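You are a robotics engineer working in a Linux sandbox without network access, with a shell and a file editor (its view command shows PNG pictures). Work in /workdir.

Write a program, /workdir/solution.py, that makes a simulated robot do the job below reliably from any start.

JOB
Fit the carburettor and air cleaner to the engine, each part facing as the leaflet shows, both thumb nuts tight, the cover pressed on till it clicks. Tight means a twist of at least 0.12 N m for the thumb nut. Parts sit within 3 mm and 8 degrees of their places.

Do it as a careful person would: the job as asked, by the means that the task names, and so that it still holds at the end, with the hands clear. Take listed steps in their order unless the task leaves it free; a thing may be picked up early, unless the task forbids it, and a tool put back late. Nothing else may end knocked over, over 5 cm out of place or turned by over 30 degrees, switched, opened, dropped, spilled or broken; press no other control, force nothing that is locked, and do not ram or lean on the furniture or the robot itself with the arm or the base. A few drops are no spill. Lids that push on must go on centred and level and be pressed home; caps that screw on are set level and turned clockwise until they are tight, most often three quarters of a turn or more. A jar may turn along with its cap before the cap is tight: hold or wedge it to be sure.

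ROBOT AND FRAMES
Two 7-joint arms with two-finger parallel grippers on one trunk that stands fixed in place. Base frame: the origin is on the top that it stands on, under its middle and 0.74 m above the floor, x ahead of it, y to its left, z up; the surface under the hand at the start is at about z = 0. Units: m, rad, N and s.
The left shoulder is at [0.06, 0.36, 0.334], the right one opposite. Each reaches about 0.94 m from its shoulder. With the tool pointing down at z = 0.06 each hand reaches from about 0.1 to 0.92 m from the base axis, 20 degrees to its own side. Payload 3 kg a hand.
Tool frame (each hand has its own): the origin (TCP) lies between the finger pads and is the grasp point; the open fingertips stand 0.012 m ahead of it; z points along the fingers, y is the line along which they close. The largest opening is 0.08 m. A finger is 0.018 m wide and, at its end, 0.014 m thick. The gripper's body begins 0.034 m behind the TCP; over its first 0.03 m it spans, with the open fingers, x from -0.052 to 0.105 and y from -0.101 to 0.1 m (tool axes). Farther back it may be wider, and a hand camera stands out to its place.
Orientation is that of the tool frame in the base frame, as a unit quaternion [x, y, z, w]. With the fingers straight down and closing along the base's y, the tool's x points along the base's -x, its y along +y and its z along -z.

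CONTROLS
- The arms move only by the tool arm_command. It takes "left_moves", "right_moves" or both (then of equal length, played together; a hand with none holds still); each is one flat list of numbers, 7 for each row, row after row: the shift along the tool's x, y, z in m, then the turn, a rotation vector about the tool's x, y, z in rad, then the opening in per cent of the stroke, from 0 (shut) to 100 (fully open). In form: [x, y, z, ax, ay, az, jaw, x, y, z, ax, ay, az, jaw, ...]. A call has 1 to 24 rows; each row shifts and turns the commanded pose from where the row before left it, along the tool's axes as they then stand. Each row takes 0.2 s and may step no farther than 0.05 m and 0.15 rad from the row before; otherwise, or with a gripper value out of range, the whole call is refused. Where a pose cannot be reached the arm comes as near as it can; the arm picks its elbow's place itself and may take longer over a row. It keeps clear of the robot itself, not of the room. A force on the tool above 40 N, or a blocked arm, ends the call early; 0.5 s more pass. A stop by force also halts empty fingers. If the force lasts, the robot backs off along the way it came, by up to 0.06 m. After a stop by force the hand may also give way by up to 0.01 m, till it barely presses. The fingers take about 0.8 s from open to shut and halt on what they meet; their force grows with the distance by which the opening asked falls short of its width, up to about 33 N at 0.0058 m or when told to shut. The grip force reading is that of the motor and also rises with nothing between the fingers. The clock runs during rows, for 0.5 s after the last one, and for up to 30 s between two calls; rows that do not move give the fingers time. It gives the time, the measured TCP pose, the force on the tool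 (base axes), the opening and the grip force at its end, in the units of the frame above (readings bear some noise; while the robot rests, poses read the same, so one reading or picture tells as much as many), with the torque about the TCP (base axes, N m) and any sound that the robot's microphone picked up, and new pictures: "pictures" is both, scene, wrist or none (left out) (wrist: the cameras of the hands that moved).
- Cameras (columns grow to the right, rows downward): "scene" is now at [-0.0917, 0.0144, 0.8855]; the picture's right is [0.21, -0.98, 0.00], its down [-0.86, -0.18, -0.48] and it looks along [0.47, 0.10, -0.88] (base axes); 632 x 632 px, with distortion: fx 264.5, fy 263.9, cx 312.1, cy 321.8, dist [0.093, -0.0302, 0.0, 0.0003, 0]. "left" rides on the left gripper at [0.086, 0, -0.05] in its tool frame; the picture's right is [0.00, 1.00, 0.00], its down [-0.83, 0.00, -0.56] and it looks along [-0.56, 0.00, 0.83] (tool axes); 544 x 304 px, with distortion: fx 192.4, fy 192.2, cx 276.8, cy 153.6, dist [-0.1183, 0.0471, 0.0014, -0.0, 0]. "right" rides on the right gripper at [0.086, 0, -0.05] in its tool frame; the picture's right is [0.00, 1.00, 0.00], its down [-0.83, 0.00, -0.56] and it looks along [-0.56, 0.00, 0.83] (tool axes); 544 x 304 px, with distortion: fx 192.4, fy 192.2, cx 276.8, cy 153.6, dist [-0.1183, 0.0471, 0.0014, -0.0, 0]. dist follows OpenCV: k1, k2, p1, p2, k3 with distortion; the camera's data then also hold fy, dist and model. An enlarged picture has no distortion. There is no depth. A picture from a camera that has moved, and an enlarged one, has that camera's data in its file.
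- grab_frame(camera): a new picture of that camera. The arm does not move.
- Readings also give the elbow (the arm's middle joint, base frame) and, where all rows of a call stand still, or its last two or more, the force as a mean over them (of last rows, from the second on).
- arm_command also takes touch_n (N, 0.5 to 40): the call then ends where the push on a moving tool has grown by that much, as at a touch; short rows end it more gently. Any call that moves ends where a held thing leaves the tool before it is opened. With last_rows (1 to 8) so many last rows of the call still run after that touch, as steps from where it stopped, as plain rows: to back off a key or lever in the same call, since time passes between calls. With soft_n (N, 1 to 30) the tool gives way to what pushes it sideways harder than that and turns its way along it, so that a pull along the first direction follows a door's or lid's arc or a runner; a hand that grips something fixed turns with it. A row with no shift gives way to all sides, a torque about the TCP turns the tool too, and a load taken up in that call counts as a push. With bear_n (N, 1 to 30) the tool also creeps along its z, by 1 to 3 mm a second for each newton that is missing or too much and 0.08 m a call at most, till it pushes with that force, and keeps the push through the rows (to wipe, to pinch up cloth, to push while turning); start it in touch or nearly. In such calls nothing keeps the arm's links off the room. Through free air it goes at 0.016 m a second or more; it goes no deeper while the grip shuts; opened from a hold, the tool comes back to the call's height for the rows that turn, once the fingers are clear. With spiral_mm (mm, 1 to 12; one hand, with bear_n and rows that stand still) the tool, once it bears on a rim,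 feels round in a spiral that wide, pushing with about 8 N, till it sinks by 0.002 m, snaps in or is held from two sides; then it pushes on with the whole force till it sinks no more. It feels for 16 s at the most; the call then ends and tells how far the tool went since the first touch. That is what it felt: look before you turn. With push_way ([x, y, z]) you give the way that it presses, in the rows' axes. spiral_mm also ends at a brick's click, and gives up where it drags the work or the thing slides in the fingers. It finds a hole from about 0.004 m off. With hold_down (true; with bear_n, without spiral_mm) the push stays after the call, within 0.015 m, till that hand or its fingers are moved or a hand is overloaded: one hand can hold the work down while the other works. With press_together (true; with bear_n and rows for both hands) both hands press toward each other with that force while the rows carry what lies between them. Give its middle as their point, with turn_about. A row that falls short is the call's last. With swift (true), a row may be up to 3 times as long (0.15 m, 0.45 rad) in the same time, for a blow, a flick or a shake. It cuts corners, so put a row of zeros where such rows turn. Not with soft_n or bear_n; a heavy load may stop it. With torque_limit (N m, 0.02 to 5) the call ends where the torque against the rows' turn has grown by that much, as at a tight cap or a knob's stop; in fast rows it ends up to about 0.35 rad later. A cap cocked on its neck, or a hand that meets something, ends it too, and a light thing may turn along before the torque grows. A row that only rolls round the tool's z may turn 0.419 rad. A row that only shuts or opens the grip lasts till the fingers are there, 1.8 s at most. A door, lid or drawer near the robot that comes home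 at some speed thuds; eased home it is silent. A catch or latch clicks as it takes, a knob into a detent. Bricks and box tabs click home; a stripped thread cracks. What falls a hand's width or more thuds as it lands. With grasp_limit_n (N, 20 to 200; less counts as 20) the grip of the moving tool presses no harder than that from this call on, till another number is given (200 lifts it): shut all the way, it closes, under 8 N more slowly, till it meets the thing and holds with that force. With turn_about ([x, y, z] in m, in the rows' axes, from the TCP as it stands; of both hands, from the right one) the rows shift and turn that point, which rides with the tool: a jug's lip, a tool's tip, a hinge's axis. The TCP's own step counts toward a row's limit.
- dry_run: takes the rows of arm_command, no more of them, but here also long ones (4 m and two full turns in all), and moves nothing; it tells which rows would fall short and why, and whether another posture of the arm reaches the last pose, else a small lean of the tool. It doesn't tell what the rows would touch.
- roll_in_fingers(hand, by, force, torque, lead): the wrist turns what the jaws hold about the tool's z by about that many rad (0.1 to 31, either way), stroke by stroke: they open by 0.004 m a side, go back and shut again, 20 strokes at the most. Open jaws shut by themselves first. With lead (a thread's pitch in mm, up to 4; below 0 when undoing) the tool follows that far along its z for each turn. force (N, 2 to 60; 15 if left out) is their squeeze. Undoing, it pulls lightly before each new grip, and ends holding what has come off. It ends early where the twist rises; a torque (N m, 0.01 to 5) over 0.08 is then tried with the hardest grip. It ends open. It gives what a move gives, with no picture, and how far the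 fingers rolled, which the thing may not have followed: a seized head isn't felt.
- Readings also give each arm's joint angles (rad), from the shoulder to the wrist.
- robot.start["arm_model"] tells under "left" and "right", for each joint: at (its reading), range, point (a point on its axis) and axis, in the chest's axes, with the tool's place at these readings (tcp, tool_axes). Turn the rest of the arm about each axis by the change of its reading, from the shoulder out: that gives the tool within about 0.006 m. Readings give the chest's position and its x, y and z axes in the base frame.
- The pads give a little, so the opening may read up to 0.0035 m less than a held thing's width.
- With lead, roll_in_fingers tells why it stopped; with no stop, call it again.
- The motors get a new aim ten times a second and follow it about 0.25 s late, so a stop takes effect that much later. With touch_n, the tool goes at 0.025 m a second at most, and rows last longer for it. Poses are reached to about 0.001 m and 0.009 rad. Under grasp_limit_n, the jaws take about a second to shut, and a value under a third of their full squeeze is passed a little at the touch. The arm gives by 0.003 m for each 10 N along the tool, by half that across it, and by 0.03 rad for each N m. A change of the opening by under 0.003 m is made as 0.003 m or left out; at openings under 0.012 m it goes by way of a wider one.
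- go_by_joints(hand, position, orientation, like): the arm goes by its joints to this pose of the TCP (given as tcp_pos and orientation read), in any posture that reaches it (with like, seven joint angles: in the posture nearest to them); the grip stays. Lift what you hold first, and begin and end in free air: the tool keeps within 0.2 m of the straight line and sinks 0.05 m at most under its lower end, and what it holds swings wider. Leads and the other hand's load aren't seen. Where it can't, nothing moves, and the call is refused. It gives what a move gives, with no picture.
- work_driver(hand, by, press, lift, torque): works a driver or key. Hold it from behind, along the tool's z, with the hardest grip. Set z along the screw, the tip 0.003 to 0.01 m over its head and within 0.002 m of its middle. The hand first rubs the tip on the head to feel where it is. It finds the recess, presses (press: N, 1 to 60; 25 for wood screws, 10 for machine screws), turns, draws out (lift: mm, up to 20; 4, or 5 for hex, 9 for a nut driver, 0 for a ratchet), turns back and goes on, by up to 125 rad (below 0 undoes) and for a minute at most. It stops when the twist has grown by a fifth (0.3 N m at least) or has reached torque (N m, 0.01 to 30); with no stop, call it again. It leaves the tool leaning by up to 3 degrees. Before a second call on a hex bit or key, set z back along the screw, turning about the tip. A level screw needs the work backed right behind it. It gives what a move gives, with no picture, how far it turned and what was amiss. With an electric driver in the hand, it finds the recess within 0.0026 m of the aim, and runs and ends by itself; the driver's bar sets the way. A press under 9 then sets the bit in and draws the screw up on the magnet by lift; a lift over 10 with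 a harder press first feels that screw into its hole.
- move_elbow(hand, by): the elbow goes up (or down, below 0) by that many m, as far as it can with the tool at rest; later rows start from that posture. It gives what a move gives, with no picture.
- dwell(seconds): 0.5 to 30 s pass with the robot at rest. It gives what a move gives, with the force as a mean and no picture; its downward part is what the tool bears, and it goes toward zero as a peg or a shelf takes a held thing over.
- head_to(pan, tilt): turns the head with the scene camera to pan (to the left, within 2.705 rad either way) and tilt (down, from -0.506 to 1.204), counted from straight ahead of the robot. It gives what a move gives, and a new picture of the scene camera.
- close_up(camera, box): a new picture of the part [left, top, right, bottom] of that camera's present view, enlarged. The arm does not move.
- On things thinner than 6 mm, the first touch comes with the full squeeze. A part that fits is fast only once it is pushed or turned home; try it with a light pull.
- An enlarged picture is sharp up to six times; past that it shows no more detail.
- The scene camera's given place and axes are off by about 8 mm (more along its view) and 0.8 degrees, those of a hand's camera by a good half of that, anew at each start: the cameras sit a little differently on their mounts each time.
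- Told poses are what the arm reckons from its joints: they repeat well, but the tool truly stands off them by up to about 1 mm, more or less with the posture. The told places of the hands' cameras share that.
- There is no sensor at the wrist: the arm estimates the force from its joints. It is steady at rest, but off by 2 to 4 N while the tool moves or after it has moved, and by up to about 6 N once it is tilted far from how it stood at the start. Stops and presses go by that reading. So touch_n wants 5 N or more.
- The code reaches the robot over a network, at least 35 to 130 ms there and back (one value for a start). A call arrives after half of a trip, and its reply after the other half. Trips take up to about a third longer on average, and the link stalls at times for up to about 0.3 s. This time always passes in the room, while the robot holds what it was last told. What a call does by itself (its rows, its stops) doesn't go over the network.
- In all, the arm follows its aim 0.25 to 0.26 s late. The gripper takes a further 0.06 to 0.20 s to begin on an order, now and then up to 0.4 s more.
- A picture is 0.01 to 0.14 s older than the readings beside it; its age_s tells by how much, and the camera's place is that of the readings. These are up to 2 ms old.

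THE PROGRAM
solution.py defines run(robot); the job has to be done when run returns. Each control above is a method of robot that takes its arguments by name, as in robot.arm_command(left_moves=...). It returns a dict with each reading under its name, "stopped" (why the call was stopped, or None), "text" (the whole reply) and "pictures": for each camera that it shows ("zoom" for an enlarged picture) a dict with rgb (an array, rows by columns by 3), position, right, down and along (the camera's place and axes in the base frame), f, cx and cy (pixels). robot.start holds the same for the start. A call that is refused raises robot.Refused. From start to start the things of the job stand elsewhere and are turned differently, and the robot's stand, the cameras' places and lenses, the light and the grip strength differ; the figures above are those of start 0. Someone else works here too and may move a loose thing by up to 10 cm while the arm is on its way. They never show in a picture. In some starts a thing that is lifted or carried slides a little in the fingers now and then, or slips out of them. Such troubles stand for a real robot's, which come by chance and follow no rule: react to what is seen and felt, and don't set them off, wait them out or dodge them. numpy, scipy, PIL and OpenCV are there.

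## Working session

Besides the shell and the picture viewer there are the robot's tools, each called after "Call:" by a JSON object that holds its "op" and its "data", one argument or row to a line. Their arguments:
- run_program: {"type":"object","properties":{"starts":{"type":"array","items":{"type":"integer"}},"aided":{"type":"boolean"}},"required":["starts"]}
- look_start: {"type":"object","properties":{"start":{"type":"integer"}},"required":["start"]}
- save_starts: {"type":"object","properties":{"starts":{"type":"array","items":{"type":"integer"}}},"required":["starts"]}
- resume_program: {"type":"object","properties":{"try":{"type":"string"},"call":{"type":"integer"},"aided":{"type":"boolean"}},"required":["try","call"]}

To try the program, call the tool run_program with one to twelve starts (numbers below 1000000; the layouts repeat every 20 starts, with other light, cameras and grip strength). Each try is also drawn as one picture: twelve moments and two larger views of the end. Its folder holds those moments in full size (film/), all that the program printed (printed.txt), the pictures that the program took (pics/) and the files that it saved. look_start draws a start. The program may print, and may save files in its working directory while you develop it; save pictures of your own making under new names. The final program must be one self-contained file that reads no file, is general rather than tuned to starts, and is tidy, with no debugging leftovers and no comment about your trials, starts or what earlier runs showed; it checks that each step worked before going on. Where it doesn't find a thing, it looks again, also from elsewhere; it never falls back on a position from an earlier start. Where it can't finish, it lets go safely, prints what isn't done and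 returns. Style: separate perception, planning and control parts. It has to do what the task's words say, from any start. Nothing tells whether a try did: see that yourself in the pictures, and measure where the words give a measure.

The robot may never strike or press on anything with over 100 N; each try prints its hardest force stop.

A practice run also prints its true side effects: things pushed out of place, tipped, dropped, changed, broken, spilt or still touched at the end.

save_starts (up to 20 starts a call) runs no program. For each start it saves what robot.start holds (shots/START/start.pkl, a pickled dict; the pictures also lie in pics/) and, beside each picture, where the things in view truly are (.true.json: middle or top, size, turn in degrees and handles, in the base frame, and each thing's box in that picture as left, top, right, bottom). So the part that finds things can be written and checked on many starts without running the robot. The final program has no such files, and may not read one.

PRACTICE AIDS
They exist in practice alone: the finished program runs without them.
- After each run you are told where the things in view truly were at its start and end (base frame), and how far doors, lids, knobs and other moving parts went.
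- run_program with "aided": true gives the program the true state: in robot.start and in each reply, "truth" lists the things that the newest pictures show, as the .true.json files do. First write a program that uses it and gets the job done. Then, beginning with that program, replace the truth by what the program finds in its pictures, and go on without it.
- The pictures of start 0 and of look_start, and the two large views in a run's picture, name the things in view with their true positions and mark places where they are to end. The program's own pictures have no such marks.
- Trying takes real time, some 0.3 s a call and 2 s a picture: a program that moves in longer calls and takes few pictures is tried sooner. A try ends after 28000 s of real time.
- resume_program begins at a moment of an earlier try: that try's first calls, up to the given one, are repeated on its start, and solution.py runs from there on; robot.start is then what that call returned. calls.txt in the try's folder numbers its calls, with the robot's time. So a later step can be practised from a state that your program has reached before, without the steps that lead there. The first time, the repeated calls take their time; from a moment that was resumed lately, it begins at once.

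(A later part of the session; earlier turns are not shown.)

```bash
cd /workdir && cat src/c_perception.py
```

```text
# =============================================================================
# Perception
# =============================================================================

class View:
    """An undistorted picture of a hand camera, with the hand's state when it was taken."""

    def __init__(self, picture, tool, opening, mount, cast):
        self.rgb = picture['rgb']
        self.focal, self.centre = picture['f'], np.array([picture['cx'], picture['cy']])
        self.size = np.array(self.rgb.shape[1::-1])
        self.tool, self.mount, self.cast = tool, mount, cast
        self.gripper = ([block(*box) for box in (*finger_boxes(opening), HOUSING)], tool)
        self.tone = cv2.GaussianBlur(tone_of(self.rgb), (0, 0), 0.9)
        self.shares = None

    @property
    def camera(self):
        return self.tool @ self.mount

    def project(self, points):
        """Pixels of points that are given in the camera's frame."""
        return points[..., :2] / np.maximum(points[..., 2:], 0.01) * self.focal + self.centre

    def pixels(self, points):
        return self.project(apply(inverse(self.camera), np.atleast_2d(points)))

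    def inside(self, pixels, border=2):
        return np.all((pixels > border) & (pixels < self.size - 1 - border), axis=-1)

    def pixel_size(self, point):
        return apply(inverse(self.camera), np.atleast_2d(point))[0, 2] / self.focal

    def hides(self, point):
        """Whether the gripper stands between the camera and the point."""
        point = apply(inverse(self.tool), np.atleast_2d(point))
        sight = self.mount[:3, 3] - point
        return runs_into(self.gripper[0], point, sight / np.linalg.norm(sight), 3 * MM, 20)[0]

    def colour_share(self, colour):
        """For each pixel, how surely it has this colour of the palette rather than another."""
        if self.shares is None:
            self.shares = colour_shares(self.tone - self.cast)
        return self.shares[colour]

    def balance(self, bench):
        """Takes the camera's colour cast from the wood of the board."""
        pixels = self.pixels(apply(bench, BOARD_TOP))
        cast = np.median(sample(self.tone, pixels[self.inside(pixels)]), 0) - tone_of(PALETTE['wood'][0])
        self.cast, self.shares = cast - cast.mean(), None


def tone_of(rgb):
    return np.log(np.asarray(rgb, np.float32) + 25)


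def sample(image, pixels):
    pixels = np.asarray(pixels, np.float32)
    flat = pixels.reshape(len(pixels), -1, 2)
    values = cv2.remap(image, flat, None, cv2.INTER_LINEAR, borderMode=cv2.BORDER_REPLICATE)
    return values.reshape(pixels.shape[:-1] + image.shape[2:])


def colour_shares(tone):
    """Softly sorts the pixels into the palette, by hue far more than by brightness."""
    axes = np.array([[12, -12, 0], [4.5, 4.5, -9], [0.9, 0.9, 0.9]], np.float32).T
    names, shades = zip(*((name, shade) for name in PALETTE for shade in PALETTE[name]))
    shades = tone_of(shades) @ axes
    score = (tone.reshape(-1, 3) @ axes) @ shades.T - 0.5 * (shades ** 2).sum(1)
    score = np.exp(np.maximum(score - score.max(1, keepdims=True), -30))
    score /= score.sum(1, keepdims=True)
    return {name: score[:, np.array(names) == name].sum(1).reshape(tone.shape[:2]) for name in PALETTE}


def visible_edges(shape, pose, view, screens=(), thorough=True):
    """The shape's edges and the limbs of its shafts, as far as the camera can see them.

    Screens are other bodies that may hide it, each as its solids and its pose.
    """
    eye = (inverse(pose) @ view.camera)[:3, 3]
    edges = [shape.edges]
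    for x, radius, low, high in np.reshape(shape.shafts, (-1, 4)) * MM:
        spread = np.arccos(min(radius / np.hypot(eye[0] - x, eye[1]), 1))
        for angle in np.arctan2(eye[1], eye[0] - x) + np.array([spread, -spread]):
            edges += [(x + radius * np.cos(angle), radius * np.sin(angle), z, 0, 0, 1, 0)
                      for z in np.arange(low, high, 2 * MM)]
    edges = np.vstack(edges)
    sight = eye - edges[:, :3]
    sight /= np.linalg.norm(sight, axis=1, keepdims=True)
    seen = ~runs_into(shape.solids, edges[:, :3], sight, -0.25 * MM, 20 if thorough else 3)
    seen &= (np.abs((sight * edges[:, 3:6]).sum(1)) < 0.96) & (edges[:, 6] * sight[:, 2] >= 0)
    edges, sight = edges[seen], sight[seen]
    # Where the side of a sheet shows, its outline is the edge of the far face.
    edges[:, 2] -= edges[:, 6] * (edges[:, 4] * sight[:, 0] > edges[:, 3] * sight[:, 1])
    for solids, place in (view.gripper, *screens) if thorough else ():
        relative = inverse(place) @ pose
        clear = ~runs_into(solids, apply(relative, edges[:, :3]), sight @ relative[:3, :3].T, 0.4 * MM, 14)
        edges, sight = edges[clear], sight[clear]
    return edges


def project_edges(view, relative, edges):
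    """Pixels and image normals of edges, for a pose relative to the camera."""
    pixels = view.project(apply(relative, edges[:, :3]))
    along = view.project(apply(relative, edges[:, :3] + 0.1 * MM * edges[:, 3:6])) - pixels
    along /= np.linalg.norm(along, axis=1, keepdims=True) + 1e-12
    return pixels, along[:, ::-1] * [1, -1]


def nearest_edges(view, pixels, normals, reach):
    """How far along each normal the picture has a clear edge, and whether it has one."""
    offsets = np.arange(-np.ceil(reach) - 2, np.ceil(reach) + 2.1, 0.5)
    spots = pixels[:, None] + offsets[:, None] * normals[:, None]
    sideways = normals[:, None, ::-1] * [1.5, -1.5]
    profile = sum(sample(view.tone, spots + k * sideways) for k in (-1, 0, 1)) / 3
    slope = np.linalg.norm(profile[:, 3:] - profile[:, :-3], axis=2) / 1.5
    before, here, after = slope[:, :-2], slope[:, 1:-1], slope[:, 2:]
    offsets = offsets[1:-4] + 0.75
    peak = (here >= before) & (here > after) & (here > 0.022)
    merit = peak * here / (here + 0.08) * np.exp(-0.5 * (offsets / (0.6 * reach)) ** 2)
    best = (np.arange(len(pixels)), merit.argmax(1))
    bend = np.minimum(before[best] - 2 * here[best] + after[best], -1e-9)
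    offset = offsets[best[1]] + np.clip(0.25 * (before[best] - after[best]) / bend, -0.25, 0.25)
    return offset, peak[best] & view.inside(pixels + offset[:, None] * normals)


@dataclass
class Sighting:
    shape: Shape
    pose: np.ndarray
    support: float = 0.0    # share of the edges that the views bear out
    colour: float = 0.0     # share of the part's surface that has its colour

    @property
    def merit(self):
        return self.support + 0.3 * self.colour

    @property
    def sure(self):
        return self.support > self.shape.proof and self.merit > 0.75


def better(first, second, margin=0.0):
    return second if second.merit > first.merit + margin else first


FREE = np.array([5 * MM, 5 * MM, 5 * MM, 0.15, 0.15, 0.15])
LEVEL = np.array([5 * MM, 5 * MM, 2 * MM, 1e-4, 1e-4, 0.15])
UPRIGHT = np.array([8 * MM, 8 * MM, 8 * MM, 0.012, 0.012, 0.1])
PINNED = np.array([0.5 * MM, 0.5 * MM, 0.5 * MM, 0.004, 0.004, 0.004])
STANDING = np.array([5 * MM, 5 * MM, 0.3 * MM, 1e-4, 1e-4, 0.1])
SLIDING = np.array([0.7 * MM, 0.7 * MM, 5 * MM, 0.05, 0.05, 0.03])
CLAMPED = np.array([0.25 * MM, 0.25 * MM, 0.4 * MM, 0.01, 0.01, 0.01])
HEIGHT_KNOWN = np.array([3 * MM, 3 * MM, 0.3 * MM, 1e-4, 1e-4, 1e-4])
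SCREWING = np.array([0.1 * MM, 0.1 * MM, 2 * MM, 1e-4, 1e-4, 1e-4])
REACHES = np.array([2.5, 2, 1.4, 1, 0.7, 0.7]) * MM
VIEW_WORTH = 40             # the edges in a view err together, so they count as this many at most


def edge_errors(view, edges, poses, reach):
    """Offsets of the picture's edges from those of poses[0], their rates toward the other
    poses, and the share that agrees. The unit is what an edge can be trusted to."""
    relative = inverse(view.camera) @ poses
    pixel = max(apply(relative[0], edges[:, :3])[:, 2].mean() / view.focal, 0.05 * MM)
    grain = max(1.0, 0.35 * MM / pixel)
    pixels, normals = project_edges(view, relative[0], edges)
    offset, found = nearest_edges(view, pixels, normals, max(reach / pixel, 1.5))
    rates = ((view.project(apply(relative[1:], edges[:, :3])) - pixels) * normals).sum(2).T
    agreeing = (found & (np.abs(offset) < 1.3 * grain)).sum()
    return (offset[found] / grain, rates[found] / grain,
            agreeing / max(view.inside(pixels).sum(), 0.6 * len(pixels)))


def colour_agreement(shape, view, pose):
    shares = [sample(view.colour_share(colour), view.pixels(apply(pose, points))).mean()
              for colour, points in shape.colours]
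    return float(np.mean(shares))


def refine(shape, views, guess, spread=FREE, screens=()):
    """The pose, expected within spread of the guess, that fits the edges in the views best."""
    centred, x = guess @ frame(shape.middle), np.zeros(6)
    probes = np.vstack([np.zeros(6), np.eye(6) * 1e-5])
    seen = [(view, visible_edges(shape, guess, view, screens)) for view in views]
    if any(len(edges) < 12 for _, edges in seen):
        return Sighting(shape, guess)
    for reach in REACHES:
        poses = np.array([nudged(centred, x + probe) for probe in probes]) @ frame(-shape.middle)
        errors, rates, supports = zip(*(edge_errors(*entry, poses, reach) for entry in seen))
        errors, rates, step = np.concatenate(errors), np.vstack(rates) * 1e5, np.zeros(6)
        worth = min(1.0, VIEW_WORTH * len(views) / max(len(errors), 1))
        for width in np.geomspace(max(reach / (0.5 * MM), 1.0), 0.7, 4):
            weighted = worth * rates.T / (1 + ((errors - rates @ step) / width) ** 2)
            step = np.linalg.solve(weighted @ rates + np.diag(spread ** -2),
                                   weighted @ errors - x * spread ** -2)
        x = x + step
    pose = nudged(centred, x) @ frame(-shape.middle)
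    return Sighting(shape, pose, min(supports), colour_agreement(shape, views[-1], pose))


def solve_mount(views, flanges):
    """The camera's true mount and the flange's pose, from where each view alone put the flange."""
    points = ENGINE.edges[::6, :3]
    first = levelled(flanges[0], FLANGE_Z)
    seen = [view.project(apply(inverse(view.camera) @ nearest_twin(ENGINE, flange, first), points))
            for view, flange in zip(views, flanges)]
    sizes = [view.pixel_size(first[:3, 3]) for view in views]
    spread = np.array([8 * MM] * 3 + [0.02] * 3 + [0.03, 0.03, 0.5 * MM, 0.002, 0.002, 0.1])

    def errors(x):
        mount, flange = nudged(CAMERA_MOUNT, x[:6]), nudged(first, x[6:])
        return [(view.project(apply(inverse(view.tool @ mount) @ flange, points)) - pixels) * size
                for view, pixels, size in zip(views, seen, sizes)]

    x = least_squares(lambda x: np.r_[np.ravel(errors(x)) / (0.8 * MM), x / spread],
                      np.zeros(12), x_scale=spread).x
    return nudged(CAMERA_MOUNT, x[:6]), nudged(first, x[6:])


def find_mount(shape, views, flanges):
    """Solves for the mount, each time after fitting the views afresh from the last result."""
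    for _ in range(2):
        mount, flange = solve_mount(views, flanges)
        for view in views:
            view.mount = mount
        flanges = [refine(shape, [view], flange, PINNED).pose for view in views]
    return solve_mount(views, flanges)


def match(shape, view, guesses, slack, spread=FREE, screens=(), tries=3):
    """Slides each guess over the picture by up to slack, and refines the likeliest ones."""
    pixel = view.pixel_size(apply(guesses[0], shape.middle[None]))
    scale = min(1.0, pixel / (min(1.1 * MM, shape.radius / 14)))
    span = int(np.ceil(slack / pixel * scale))
    small = cv2.resize(view.tone, None, fx=scale, fy=scale, interpolation=cv2.INTER_AREA)
    across, down = (cv2.Sobel(small, cv2.CV_32F, k, 1 - k, scale=0.125) for k in (1, 0))
    bearing = np.dstack([(across ** 2 - down ** 2).sum(2), 2 * (across * down).sum(2)])
    bearing /= (across ** 2 + down ** 2).sum(2)[..., None] + 0.06 ** 2
    bearing = np.pad(cv2.GaussianBlur(bearing, (0, 0), 0.8), [(span, span), (span, span), (0, 0)])
    windows = sliding_window_view(bearing, (2 * span + 1, 2 * span + 1), (0, 1))
    camera, ranked = view.camera, []
    for guess in guesses:
        edges = visible_edges(shape, guess, view, screens, thorough=len(guesses) < 10)[::2]
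        relative = inverse(camera) @ guess
        pixels, normals = project_edges(view, relative, edges)
        shown = view.inside(pixels, 1 / scale)
        if shown.sum() < 8:
            continue
        u, v = np.round((pixels[shown] + 0.5) * scale - 0.5).astype(int).T
        nx, ny = normals[shown].T
        wanted = np.c_[nx ** 2 - ny ** 2, 2 * nx * ny].astype(np.float32)
        score = np.tensordot(wanted, windows[v, u], 2) / np.sqrt(len(edges))
        row, column = np.unravel_index(score.argmax(), score.shape)
        slide = camera[:3, :2] @ (np.array([column, row]) - span) * pixel / scale
        ranked.append((score.max(), frame(slide) @ guess))
    ranked.sort(key=lambda entry: -entry[0])
    found = [refine(shape, [view], pose, spread, screens) for _, pose in ranked[:tries]]
    return max(found, key=lambda sighting: sighting.merit, default=Sighting(shape, guesses[0]))


WORK_AREA = np.array([[0.11, -0.8], [0.6, 0.8]])


def colour_spots(view, colour, radius, height, wall=1.0):
    """Points at a height where the view shows a disc or ring of the colour, the clearest first."""
    camera, cell = view.camera, max(radius / 8, 1.5 * MM)
    corners = np.array([[0, 0], [1, 0], [0, 1], [1, 1]]) * view.size
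    rays = np.c_[(corners - view.centre) / view.focal, np.ones(4)] @ camera[:3, :3].T
    ground = camera[:2, 3] + rays[:, :2] * (camera[2, 3] - height) / np.maximum(-rays[:, 2:], 0.3)
    low, high = np.maximum(ground.min(0), WORK_AREA[0]), np.minimum(ground.max(0), WORK_AREA[1])
    if np.any(high - low < 2 * cell):
        return []
    grid = np.stack(np.meshgrid(*map(np.arange, low, high, (cell, cell)), [height], indexing='ij'), -1)[:, :, 0]
    pixels = view.pixels(grid)
    patch = sample(view.colour_share(colour), pixels) * view.inside(pixels).astype(np.float32)
    size = radius / cell
    offsets = np.arange(-int(1.7 * size), int(1.7 * size) + 1)
    distance = np.hypot(*np.meshgrid(offsets, offsets))
    disc, rim = distance <= size, (distance > 1.2 * size) & (distance <= 1.7 * size)
    ring = disc & (distance >= size - wall / cell)
    response = cv2.filter2D(patch, -1, ring / ring.sum() - rim / rim.sum(), borderType=cv2.BORDER_CONSTANT)
    peaks = (response == cv2.dilate(response, disc.astype(np.uint8))) & (response > 0.06)
    return list(grid[peaks][np.argsort(-response[peaks])])


def likely_spots(view, shape, level):
    """Where the view shows something of the shape's colour and size, if it lies at this level."""
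    spots = colour_spots(view, shape.colours[0][0], shape.radius + 1 * MM,
                         level + max(shape.height / 2, 8 * MM), shape.solids[0][7] + 8 * MM)
    return [spot for spot in spots if abs(spot[1] - view.camera[1, 3]) < 0.33 and not view.hides(spot)]


def postures(shape, middle):
    """The ways in which the shape may lie with its middle at a point."""
    yaws = np.arange(0, 2 * np.pi / shape.fold, 12 * DEG) if shape.fold else [0.0]
    turns = [turn(z=yaw) for yaw in yaws]
    yaws = yaws if shape.fold else np.arange(0, np.pi, 15 * DEG)
    turns += [turn(z=yaw) @ rest for rest in shape.rests for yaw in yaws]
    return [frame(middle) @ turned @ frame(-shape.middle) for turned in turns]


def leanings(shape, pose):
    """The shape, about as it is seen, leaning every way."""
    centred = frame(apply(pose, shape.middle[None])[0])
    return [centred @ turn(angle * np.cos(way), angle * np.sin(way)) @ turn(z=heading(pose)) @ frame(-shape.middle)
            for angle in (0.15, 0.3, 0.5) for way in np.arange(8) * np.pi / 4]


def knurling_lead(view, pose):
    """How much more ribbed the nut looks near its top than near its foot, as a logarithm."""
    eye = (inverse(pose) @ view.camera)[:3, 3]
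    angles = np.arctan2(eye[1], eye[0]) + np.arange(-50, 51, 2) * DEG
    points = np.array([[(8 * np.cos(angle), 8 * np.sin(angle), z) for angle in angles] for z in np.ravel(NUT_BANDS)])
    bands = sample(view.tone, view.pixels(apply(pose, points * MM))).reshape(2, -1, len(angles), 3).mean((1, 3))
    foot, top = np.abs(bands[:, 4:] + bands[:, :-4] - 2 * bands[:, 2:-2]).mean(1) + 1e-3
    return np.log(top / foot)


def end_for_end(shape, view, pose):
    """The pose, turned over if it is that of a nut whose knurling shows at the other end."""
    return pose @ shape.turned_over if shape is NUT and knurling_lead(view, pose) < -0.2 else pose


def settle(shape, views, sighting, screens=()):
    """Tries the sighting level, facing the other way and turned over, and keeps what fits best."""
    if shape.fold == 1:
        same, other = (refine(shape, views, sighting.pose @ turn(z=angle), screens=screens) for angle in (0, np.pi))
        sighting = better(same, other, 0.02)
    sighting = replace(sighting, pose=end_for_end(shape, views[-1], sighting.pose))
    if abs(sighting.pose[2, 2]) > np.cos(12 * DEG):
        middle = apply(sighting.pose, shape.middle[None])[0]
        way_up = UPSIDE_DOWN if sighting.pose[2, 2] < 0 else np.eye(4)
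        flat = frame(middle) @ turn(z=heading(sighting.pose)) @ way_up @ frame(-shape.middle)
        flat = refine(shape, views, flat, LEVEL, screens)
        if flat.support > sighting.support - 0.03:
            return flat
    return sighting


def identify(shape, view, middle, slack, screens=()):
    """Looks for the shape, lying any way, near a point."""
    sighting = match(shape, view, postures(shape, middle), slack, screens=screens, tries=4)
    if shape.radius > 20 * MM and sighting.support < 0.95 and sighting.colour > 0.3:
        sighting = better(sighting, match(shape, view, leanings(shape, sighting.pose), slack / 2, screens=screens))
    if shape.fold and sighting.support < 0.95:
        spun = [sighting.pose @ turn(z=yaw) for yaw in np.arange(0, 2 * np.pi / shape.fold, 4 * DEG)]
        sighting = better(sighting, match(shape, view, spun, 4 * MM, screens=screens))
    return settle(shape, [view], sighting, screens)


def track(shape, view, pose, slack, screens=()):
    """Looks for the shape near a pose, and failing that lying any way around there."""
    sighting = settle(shape, [view], match(shape, view, [pose], slack, screens=screens), screens)
    if sighting.support < 0.85:
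        other = identify(shape, view, apply(pose, shape.middle[None])[0], 2 * slack, screens)
        if other.colour > 0.15:
            sighting = better(sighting, other, 0.02)
    return replace(sighting, pose=nearest_twin(shape, sighting.pose, pose))


def lift_onto_bench(shape, view, pose, bench):
    """The pose drawn toward the camera till the part is no longer sunk in the bench."""
    sight = view.camera[:3, 3] - pose[:3, 3]
    sunk = -clearance(BENCH, apply(inverse(bench) @ pose, shape.hull)).min()
    return frame(sight / sight[2] * max(sunk, 0)) @ pose


def face_engine(view, flange):
    """The flange's pose with x toward the spark plug, where the stand lies bare."""
    poses = [flange @ twin for twin in twins(ENGINE)]
    return max(poses, key=lambda pose: sample(view.colour_share('blue'),
                                              view.pixels(apply(pose, BARE_STAND))).mean())
```

```bash
cd /workdir && cat src/d_planning.py
```

```text
# =============================================================================
# Planning
# =============================================================================

SIDES = {'left': 1, 'right': -1}
CRUISE = 0.30               # height at which the tool travels
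HOVER, NEAR = 0.08, 0.025   # the stops on the way down to a grasp
ENTRY, GATE = 0.006, 0.06   # heights of a held part above what it is put on
# Balls that cover a forearm: their share of the way to the elbow and their offset along the wrist's pivot.
FOREARM = [(share, aside) for share in (0, 0.25, 0.5) for aside in (-0.06, 0, 0.06)]
FOREARM_RADIUS = 0.075
COLUMN, OTHER_COLUMN = 96, 112      # how far a hand keeps from the axis of its own arm and of the other, mm


class Chain:
    """The kinematics of one arm."""

    def __init__(self, start, side):
        model = start['arm_model'][side]
        chest = frame(start['chest position'], np.array(start['chest axes']).T)
        axes = np.array(model['axis']) @ chest[:3, :3].T
        self.axes = axes / np.linalg.norm(axes, axis=1, keepdims=True)
        self.points = apply(chest, np.array(model['point']))
        self.rest = np.array(model['at'])
        self.low, self.high = np.array(model['range']).T
        self.tool = chest @ frame(model['tcp'], np.array(model['tool_axes']).T)
        self.shoulder = self.points[0]
        self.roll_sense = np.sign(self.axes[6] @ self.tool[:3, 2])

    def forward(self, joints):
        """Tool poses, Jacobians and points inside the forearm for rows of joint angles."""
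        pose, points, axes = np.tile(np.eye(4), (len(joints), 1, 1)), [], []
        for point, axis, angles in zip(self.points, self.axes, (joints - self.rest).T):
            points.append(pose[:, :3, :3] @ point + pose[:, :3, 3])
            axes.append(pose[:, :3, :3] @ axis)
            cross = np.zeros((4, 4))
            cross[:3] = np.c_[np.cross(np.eye(3), axis), np.cross(point, axis)]
            angles = angles[:, None, None]
            pose = pose @ (np.eye(4) + np.sin(angles) * cross + (1 - np.cos(angles)) * (cross @ cross))
        pose, points, axes = pose @ self.tool, np.stack(points, 1), np.stack(axes, 1)
        jacobian = np.concatenate([np.cross(axes, pose[:, None, :3, 3] - points), 0.3 * axes], 2)
        wrist, elbow, pivot = points[:, 5], points[:, 3], axes[:, 5]
        forearm = [wrist + share * (elbow - wrist) + aside * pivot for share, aside in FOREARM]
        return pose, jacobian.transpose(0, 2, 1), np.stack(forearm, 1)

    def solve(self, targets, joints, rounds):
        """Joint angles near the given ones that reach the targets, and the errors that remain."""
        low, high = self.low + 0.05, self.high - 0.05
        for _ in range(rounds):
            poses, jacobian, _ = self.forward(joints)
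            twist = Rotation.from_matrix(targets[:, :3, :3] @ poses[:, :3, :3].transpose(0, 2, 1))
            error = np.c_[targets[:, :3, 3] - poses[:, :3, 3], 0.3 * twist.as_rotvec()]
            for _ in range(2):
                flipped = jacobian.transpose(0, 2, 1)
                step = (flipped @ np.linalg.solve(jacobian @ flipped + 1e-4 * np.eye(6), error[..., None]))[..., 0]
                stuck = ((joints <= low) & (step < 0)) | ((joints >= high) & (step > 0))
                jacobian = jacobian * ~stuck[:, None]
            step *= 0.4 / np.maximum(np.abs(step).max(1, keepdims=True), 0.4)
            joints = np.clip(joints + step, low, high)
        return joints, np.linalg.norm(error, axis=1)

    def strain(self, joints, bodies):
        """How awkward postures are: near the joints' stops, with elbow or wrist turned out, or
        with the forearm near one of the bodies."""
        room = np.minimum(joints - self.low, self.high - joints)
        forearm = self.forward(joints)[2]
        gap = np.min([clearance(solids, apply(inverse(pose), forearm)) for solids, pose in bodies], (0, 2))
        return (np.exp(-room / 0.15).sum(1) + 0.15 * joints[:, 2] ** 2 + 0.15 * joints[:, 4] ** 2
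                + 0.03 * (joints[:, 6] - (self.low[6] + self.high[6]) / 2) ** 2
                + np.where(gap > FOREARM_RADIUS, 0, np.inf))

    def follow(self, routes, bodies, wrists=(0.0,)):
        """For routes of poses (n, stops, 4, 4): the strain of following each, infinite where
        the arm cannot, and its joint angles at the last stop."""
        reach = routes[:, 0, :2, 3] - self.shoulder[:2]
        bearing = np.arctan2(reach[:, 1], reach[:, 0]) * self.axes[0, 2]
        seeds = np.array([(0, 0.1, 0, 2.4, wrist, 0.6 if wrist == 0 else 0, roll)
                          for wrist in wrists for roll in (-2.6, -0.8, 1.0)])
        joints = np.tile(seeds, (len(routes), 1))
        joints[:, 0] = np.repeat(bearing, len(seeds))
        strain = np.zeros(len(joints))
        for k, targets in enumerate(np.repeat(routes, len(seeds), 0).transpose(1, 0, 2, 3)):
            alive = np.isfinite(strain)
            if alive.any():
                joints[alive], error = self.solve(targets[alive], joints[alive], 8 if k else 22)
                strain[alive] = np.where(error < 0.5 * MM,
                                         np.maximum(strain[alive], self.strain(joints[alive], bodies)), np.inf)
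        best = strain.reshape(len(routes), -1).argmin(1) + np.arange(len(routes)) * len(seeds)
        return strain[best], joints[best]

    def posture(self, pose):
        """Joint angles for a pose in free air, or None."""
        strain, joints = self.follow(pose[None, None], [(BENCH, shift(z=FLANGE_Z))])
        return joints[0] if np.isfinite(strain[0]) else None


@dataclass(eq=False)
class Part:
    shape: Shape
    pose: np.ndarray = None         # None while it is not known where the part is
    step: Step = None               # set once it is on the engine
    layings: int = 0                # how often it has been laid out afresh
    misses: list = field(default_factory=list)      # grasps that have failed since it was last held

    @property
    def body(self):
        return self.shape.solids, self.pose

    @property
    def middle(self):
        return apply(self.pose, self.shape.middle[None])[0]


class Scene:
    """What is known of the bench."""

    def __init__(self):
        self.engine = self.bench = None
        self.parts = [Part(step.shape) for step in LEAFLET]

    def stack(self, without=None):
        return [part for part in self.parts if part.step and part is not without]

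    def loose(self, without=None):
        return [part for part in self.parts
                if part.pose is not None and not part.step and part is not without]

    def neighbours(self, part):
        """The loose parts that stand high and near enough to be in the way of taking this one."""
        gaps = {other: np.linalg.norm(other.middle - part.middle) - other.shape.radius
                for other in self.loose(part) if other.shape.height > 10 * MM}
        return sorted((other for other in gaps if gaps[other] < part.shape.radius + 0.04), key=gaps.get)

    def move_engine(self, engine):
        for part in self.stack():
            part.pose = engine @ inverse(self.engine) @ part.pose
        self.engine = engine

    def top(self, without=None):
        """The height of the engine with what is on it."""
        return max([self.engine[2, 3] + STUD_HEIGHT * MM]
                   + [part.pose[2, 3] + part.shape.height for part in self.stack(without)])

    def bodies(self, without=None):
        return [(BENCH, self.bench), (RAILS + PEGS, self.bench), (LECTERN, self.bench @ LECTERN_PLACE),
                (ENGINE_BODY, self.engine), *(part.body for part in self.stack(without) + self.loose(without))]

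    def assembly(self, without=None):
        return assembly(tuple(part.step for part in self.stack(without)))

    def seat(self, step):
        """Where the step's part belongs."""
        return self.engine @ step.seat

    def free_spots(self, part):
        """Places on the board with the most room to set the part down, turned anew for each laying."""
        spots = apply(self.bench, np.array([(x, y, 0) for x in np.arange(-340, 341, 40)
                                            for y in np.arange(-80, 41, 40)]) * MM)
        spots[:, 2] = BOARD_Z + 0.02
        room = np.min([clearance(solids, apply(inverse(pose), spots))
                       for solids, pose in self.bodies(part)[1:]], 0)
        spots = [spots[k] for k in np.argsort(-room)[:6] if room[k] >= min(part.shape.radius + 5 * MM, room.max())]
        return [shift(x, y, BOARD_Z) @ turn(z=yaw * DEG) for x, y, _ in spots
                for yaw in np.arange(0, 360, 90) + 35 * part.layings]


def least_clearance(bodies, points, enough=0.02):
    """The least distance of the points from the bodies, as far as it is under enough."""
    for solids, pose in bodies:
        local = apply(inverse(pose), points)
        for solid in solids:
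            low, high, radius, half_x, half_y, at_x, at_y = solid[:7]
            close = local[(local[:, 2] < high + enough) & (np.abs(local[:, 0] - at_x) < half_x + radius + enough)
                          & (np.abs(local[:, 1] - at_y) < half_y + radius + enough)]
            if len(close):
                enough = min(enough, clearance([solid], close).min())
            if enough < 0:
                return enough
    return enough


@dataclass
class Errand:
    """Somewhere to bring a part."""
    goals: Callable         # gives the poses of the part that will do for a hold
    drop: float             # how far above a goal the hand may let go
    grips: list
    pitches: tuple          # of the hand on the part, degrees


@dataclass
class Fetch:
    """A way to pick a part up."""
    side: str
    grip: Grip
    ideal: np.ndarray       # the tool's pose in the part's frame, if nothing is in the way
    hold: np.ndarray        # and raised clear of what is
    gate: np.ndarray        # where the way down begins
    joints: np.ndarray      # the arm's posture there
    cost: float


@dataclass
class Delivery:
    """A way to bring a held part to a goal."""
    goal: np.ndarray        # the part's pose
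    drop: float             # how far above the goal the hand has to let go
    gate: np.ndarray
    joints: np.ndarray
    cost: float


class Planner:
    def __init__(self, start, scene):
        self.scene = scene
        self.chains = {side: Chain(start, side) for side in SIDES}

    def columns(self, side=None):
        """The columns of the arms, as far as a hand has to keep off them."""
        return [([prism(-340, 100, COLUMN if side in (None, other) else OTHER_COLUMN)], frame(chain.shoulder))
                for other, chain in self.chains.items()]

    def outward(self, pose):
        """The level direction from the nearest column to the pose."""
        reach = min((pose[:2, 3] - chain.shoulder[:2] for chain in self.chains.values()), key=np.linalg.norm)
        return reach / np.linalg.norm(reach)

    def haunts(self, shape, view, on_top):
        """The likeliest places in the view for a missing part: on the bench, or on top of other things."""
        scene = self.scene
        things, fixtures = scene.bodies()[3:], scene.bodies()[2:3] + self.columns()
        if not on_top:
            return [spot for spot in likely_spots(view, shape, BOARD_Z)
                    if least_clearance(things + fixtures, spot[None]) > 3 * MM][:4]
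        levels = (0.025, FLANGE_Z - 8 * MM, max([FLANGE_Z] + [part.middle[2] for part in scene.stack()]))
        return [spot for level in levels for spot in [spot for spot in likely_spots(view, shape, level)
                if least_clearance(things, spot[None], 1.0) < shape.height / 2 + 0.015][:2]]

    def to_engine(self, step):
        shape = step.shape
        goals = [self.scene.seat(step) @ twin for twin in twins(shape)]
        return Errand(lambda hold: goals, (step.guided - step.level) * MM,
                      [grip for grip in shape.grips if not grip.spare], shape.pitches)

    def to_board(self, part):
        """The errands that lay a part on a free spot, the most useful first."""
        shape, spots = part.shape, self.scene.free_spots(part)

        def goals(lean, hold):
            axis = np.r_[hold[:2, 1], 0] if abs(hold[2, 1]) < 0.5 else hold[:3, 0]
            turns = [turn(*axis * angle * DEG) for angle in {lean, -lean}]
            return [spot @ shift(z=-apply(turned, shape.hull)[:, 2].min()) @ turned
                    for spot in spots for turned in turns]

        return [Errand(partial(goals, lean), (3 if lean or shape is NUT else 8) * MM, shape.grips,
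                       np.arange(-180, 180, 7.5)) for lean in shape.layings]

    def holds(self, part, errand):
        """Every grip of the part in which the hand comes from above, with its cost."""
        shape = part.shape
        for twin, grip, pitch in product(twins(shape, 12), errand.grips, errand.pitches):
            centred = not any(grip.point[:2]) and shape.fold != 1 and not grip.roll
            if abs(pitch) > grip.swing:
                continue
            # Fingers that stand pitched on a top meet the part with their lower corners alone.
            corner = 8 * MM * np.clip(pitch / 15, -1, 1) * grip.bottoms
            for angle in [grip.angle] if centred else [grip.angle, grip.angle + 180]:
                hold = (twin @ frame(np.array(grip.point) * MM) @ turn(x=grip.roll * DEG)
                        @ pointing_down(angle * DEG, pitch * DEG) @ shift(corner, 0, grip.bite * MM - FINGERTIP))
                tool = part.pose @ hold
                lean = 180 - tilt(tool) / DEG
                if lean > 53 or abs(tool[2, 1]) > 0.6:
                    continue
                slant = abs(pitch) if abs(pitch) < 45 and not grip.roll else lean
                misses = sum(is_near(tool, miss, 0.015, 14 * DEG) for miss in part.misses)
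                if misses < 2:
                    yield grip, hold, grip.cost + (slant / 40) ** 2 + slant / 100 + abs(tool[2, 1]) + misses

    def clear_hold(self, part, grip, ideal):
        """The hold, raised as little as lets the hand close on the part alone, and its cost; or None."""
        others, points = self.scene.bodies(part) + self.columns(), hand_points(grip.opening)
        for lift in np.arange(0, grip.rise + 0.1, 1.5) * MM:
            grasp = shift(z=lift) @ part.pose @ ideal
            room = least_clearance(others, apply(grasp, points), 8 * MM)
            if (room > 0.8 * MM and least_clearance([part.body], apply(grasp, points), MM) > 0.4 * MM
                    and least_clearance(others, apply(grasp, hand_points(grip.width * MM)), MM) >= 0):
                return inverse(part.pose) @ grasp, 60 * (8 * MM - room) + 100 * lift
        return None

    def way_up(self, side, grasp):
        """The poses from a grasp up to the height of travel, away from the arms' columns."""
        hover = grasp @ shift(z=-HOVER)
        spot = hover[:2, 3]
        for other, chain in self.chains.items():
            reach = spot - chain.shoulder[:2]
            spot = chain.shoulder[:2] + reach * max(1, (0.33 if other == side else 0.28) / np.linalg.norm(reach))
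        gate = frame((*spot, max(CRUISE, hover[2, 3])), grasp[:3, :3])
        return [grasp, grasp @ shift(z=-NEAR), hover, between(hover, gate, 0.33), between(hover, gate, 0.67), gate]

    def fetches(self, part, errand):
        """The ways to pick the part up, the best first."""
        bodies = self.scene.bodies(part)
        clear = [(grip, ideal, found[0], cost + found[1]) for grip, ideal, cost in self.holds(part, errand)
                 if (found := self.clear_hold(part, grip, ideal))]
        for wrists in ((0.0,), (2.5, -2.5)) if clear else ():
            fetches = []
            for side, chain in self.chains.items():
                routes = np.array([self.way_up(side, part.pose @ hold) for _, _, hold, _ in clear])
                far = abs(part.pose[1, 3] - chain.shoulder[1])
                for (*way, cost), route, strain, joints in zip(clear, routes, *chain.follow(routes, bodies, wrists)):
                    if np.isfinite(strain):
                        fetches.append((Fetch(side, *way, route[-1], joints, cost + strain + 2.5 * far), route))
            for fetch, route in sorted(fetches, key=lambda entry: entry[0].cost):
                points = hand_points(fetch.grip.opening)
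                others = bodies + self.columns(fetch.side)
                if all(least_clearance(others, apply(pose, points), margin) >= margin
                       for pose, margin in zip(route, np.array([0.5, 2, 10, 15, 15, 15]) * MM)):
                    yield fetch

    def lookout(self, part, hold, goal):
        """A pose above the goal from which the camera sees past the held part to what is there."""
        top, radius = self.scene.top(part), self.scene.assembly(part).radius
        tool = shift(z=top + GATE - goal[2, 3]) @ goal @ hold
        eye = (tool @ CAMERA_MOUNT)[:3, 3]
        back = np.r_[tool[:2, 0] / np.linalg.norm(tool[:2, 0]), 0]
        # The picture's edge runs along the tool's z; between it and the part's shadow the view is free.
        sight = np.vstack([tool[:3, 2], apply(tool @ inverse(hold), part.shape.hull) - eye])
        reach = (eye + sight * ((top - eye[2]) / np.minimum(sight[:, 2:], -0.02)) - goal[:3, 3]) @ back
        edge, shadow = reach[0], reach[1:].max()
        return frame(-back * np.clip(shadow + min(radius, (edge - shadow) / 2), 0, 0.1)) @ tool

    def delivery(self, side, part, grip, hold, errand):
        """The best way to run the errand with the part held like this; or None."""
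        goals = [goal for goal in errand.goals(hold) if tilt(goal @ hold) > 120 * DEG]
        if not goals:
            return None
        bodies = self.scene.bodies(part)
        tools = [goal @ hold for goal in goals]
        gates = [self.lookout(part, hold, goal) for goal in goals]
        strains, joints = self.chains[side].follow(np.array(
            [(tool, between(tool, gate, 0.5), gate) for tool, gate in zip(tools, gates)]), bodies)
        points = np.vstack([hand_points(grip.width * MM)[::2], hand_points(grip.release)])
        best = None
        for k in np.argsort(strains):
            if strains[k] >= (best.cost if best else np.inf):
                break
            drop = 0.0
            while drop <= errand.drop:
                room = least_clearance(bodies + self.columns(side), apply(shift(z=drop) @ tools[k], points), MM)
                if room >= 0.7 * MM:
                    break
                drop += max(MM - room, MM)
            cost = strains[k] + 15 * drop
            if drop <= errand.drop and (best is None or cost < best.cost):
                best = Delivery(goals[k], drop, gates[k], joints[k], cost)
        return best

    def transfers(self, part, errand):
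        """The fetches after which the errand can be run, good ones first."""
        found = []
        for fetch in self.fetches(part, errand):
            while found and (len(found) > 3 or found[0][0] <= fetch.cost):
                yield found.pop(0)[1]
            delivery = self.delivery(fetch.side, part, fetch.grip, fetch.hold, errand)
            if delivery:
                found.append((fetch.cost + delivery.cost, fetch))
                found.sort(key=lambda entry: entry[0])
        yield from (fetch for _, fetch in found)

    def push(self, side, part):
        """The way to set the shut fingers on a seated part, with the tool's pose as its goal; or None."""
        grip = replace(part.shape.grips[0], width=0, margin=0)
        hold = shift(y=grip.point[1] * MM) @ pointing_down() @ shift(z=-FINGERTIP)
        way = self.delivery(side, Part(part.shape), grip, hold, replace(self.to_engine(part.step), drop=0.07))
        return way and replace(way, goal=shift(z=way.drop) @ way.goal @ hold)

    def viewpoint(self, side, target, distance, yaw=0.0, pitch=0.35, angle=25 * DEG):
        """A tool pose whose camera sees the target at this distance and angle from the fingers.

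        The yaw counts from the direction in which the arm reaches out.
        """
        reach = target[:2] - self.chains[side].shoulder[:2]
        turned = pointing_down(np.arctan2(reach[1], reach[0]) + yaw, pitch)
        sight = CAMERA_MOUNT[:3, 3] + distance * np.array([-np.sin(angle), 0, np.cos(angle)])
        return frame(target - turned[:3, :3] @ sight) @ turned
```

```bash
cd /workdir && cat src/e_control.py
```

```text
# =============================================================================
# Control
# =============================================================================

ROW_TIME, ROWS_PER_CALL = 0.2, 24
ROW_TURN, ROW_ROLL = 0.13, 0.415            # rad in a row, and in a row that only rolls
FAST, STEADY, SLOW, CREEP = 0.2, 0.1, 0.025, 0.012      # m/s
TOUCH, NUDGE, PRESS = 7.0, 11.0, 38.0                   # N


class Setback(Exception):
    """Something did not go as planned; the step may be tried again."""


class Hand:
    """One arm with its gripper and its camera."""

    def __init__(self, robot, side):
        self.robot, self.side = robot, side
        self.lens = robot.start['pictures'][side]
        self.mount, self.cast = CAMERA_MOUNT, np.zeros(3, np.float32)
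        self.jaws = STROKE
        self.clicked = self.dropped = False
        self.note(robot.start)

    def note(self, reply, aim=None):
        """Takes in a reply. Rows go on from the aim, about which the measured pose scatters."""
        self.pose = frame(reply[self.side + '_tcp_pos'],
                          Rotation.from_quat(reply[self.side + '_orientation']).as_matrix())
        self.opening = reply[self.side + '_gripper_width']
        self.joints = np.array(reply[self.side + '_joint angles'])
        self.stopped = reply['stopped']
        self.clicked |= any(line.startswith('heard') and ('snap' in line or 'click' in line)
                            for line in reply['text'].splitlines())
        self.dropped |= 'left the tool' in (self.stopped or '')
        self.hindered = 'out of reach' in reply['text']
        self.aim = self.pose if aim is None or self.stopped or self.hindered else aim

    def play(self, rows, **options):
        """Plays rows of shift, turn and opening. Returns whether all of them ran."""
        for first in range(0, len(rows), ROWS_PER_CALL):
            call, aim = np.array(rows[first:first + ROWS_PER_CALL], float), self.aim
            for row in call:
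                aim = aim @ shift(*row[:3]) @ turn(*row[3:6])
            call[:, 6] *= 100 / STROKE
            self.note(self.robot.arm_command(**{self.side + '_moves': call.ravel().tolist()}, **options), aim)
            if self.stopped:
                return False
        return True

    def rows(self, stops, speed):
        """Rows along straight lines through the stops."""
        rows, here = [], self.aim
        for stop in stops:
            step = step_between(here, stop)
            count = max(np.linalg.norm(step[:3]) / (speed * ROW_TIME), np.linalg.norm(step[3:]) / ROW_TURN)
            count = int(np.ceil(count - 1e-6))
            for _ in range(count):
                axes = here[:3, :3].T
                rows.append([*(axes @ step[:3] / count), *(axes @ step[3:] / count), self.jaws])
                here = nudged(here, step / count)
        return rows

    def arrive(self, target):
        if self.stopped:
            raise Setback(self.stopped.split(';')[0])
        if not is_near(self.pose, target, 4 * MM, 2 * DEG):
            self.aim = self.pose
            raise Setback('the arm fell short')
        self.aim = between(self.aim, self.pose, 0.25)

    def glide(self, *stops, speed=STEADY):
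        self.play(self.rows(stops, speed))
        self.arrive(stops[-1])

    def feel(self, target, force=TOUCH, speed=SLOW):
        """Moves slowly toward the target till the tool touches something."""
        self.play(self.rows([target], speed), touch_n=force)

    def can_follow(self, stops):
        rows = np.array(self.rows(stops, FAST)[:ROWS_PER_CALL])
        rows[:, 6] *= 100 / STROKE
        reply = self.robot.dry_run(**{self.side + '_moves': rows.ravel().tolist()})
        return 'every row is in reach' in reply['text']

    def travel(self, target, joints):
        """Goes by the joints through free air. Returns whether the robot would."""
        for like in (joints, self.joints):
            try:
                reply = self.robot.go_by_joints(
                    hand=self.side, position=target[:3, 3].tolist(), like=like.tolist(),
                    orientation=Rotation.from_matrix(target[:3, :3]).as_quat().tolist())
            except self.robot.Refused:
                continue
            self.note(reply, target)
            self.arrive(target)
            return True
        return False

    def open(self, opening):
        self.jaws = min(opening, STROKE)
        self.rest()

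    def rest(self):
        self.play([[0] * 6 + [self.jaws]] * 2)

    def shut(self, force):
        self.jaws = 0.0
        self.play([[0] * 7] * 2, grasp_limit_n=force)

    def roll_rows(self, angle, opening):
        count = int(np.ceil(abs(angle) / ROW_ROLL))
        return [[0] * 5 + [angle / count, opening]] * count

    def roll(self, angle):
        if not self.play(self.roll_rows(angle, self.jaws)):
            raise Setback('the fingers met something as they turned')

    def stroke(self, angle, push):
        """Grips hard, leans on what it holds and turns it; then lets go and winds back."""
        opening = self.jaws
        rows = [[0] * 7, [0, 0, push, 0, 0, 0, 0], *self.roll_rows(angle, 0),
                [0] * 6 + [opening], [0, 0, -push, 0, 0, 0, opening], *self.roll_rows(-angle, opening)]
        if not self.play(rows, grasp_limit_n=200):
            raise Setback('a stroke was stopped')

    def look(self, points=None, margin=0.0):
        """A view that takes in the points and a margin round them; without points, all there is."""
        size = np.array(self.lens['rgb'].shape[1::-1])
        low, high = np.zeros(2), size
        if points is not None:
            local = apply(inverse(self.pose @ self.mount), np.atleast_2d(points))
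            local[:, 2] = np.maximum(local[:, 2], 0.03)
            corners = np.vstack([local + (x * margin, y * margin, 0) for x in (-1, 1) for y in (-1, 1)])
            corners[:, :2] = np.clip(corners[:, :2] / corners[:, 2:], -1.6, 1.6) * corners[:, 2:]
            matrix = np.array([[self.lens['f'], 0, self.lens['cx']], [0, self.lens['f'], self.lens['cy']], [0, 0, 1]])
            pixels = cv2.projectPoints(corners, np.zeros(3), np.zeros(3), matrix, np.array(self.lens['dist']))[0][:, 0]
            half = np.clip(np.ptp(pixels, axis=0) / 2, size / 12, size / 2)
            middle = np.clip((pixels.min(0) + pixels.max(0)) / 2, half, size - half)
            low, high = middle - half, middle + half
        reply = self.robot.close_up(camera=self.side, box=[int(edge) for edge in (*low, *high)])
        return View(reply['pictures']['zoom'], self.pose, self.opening, self.mount, self.cast)
```

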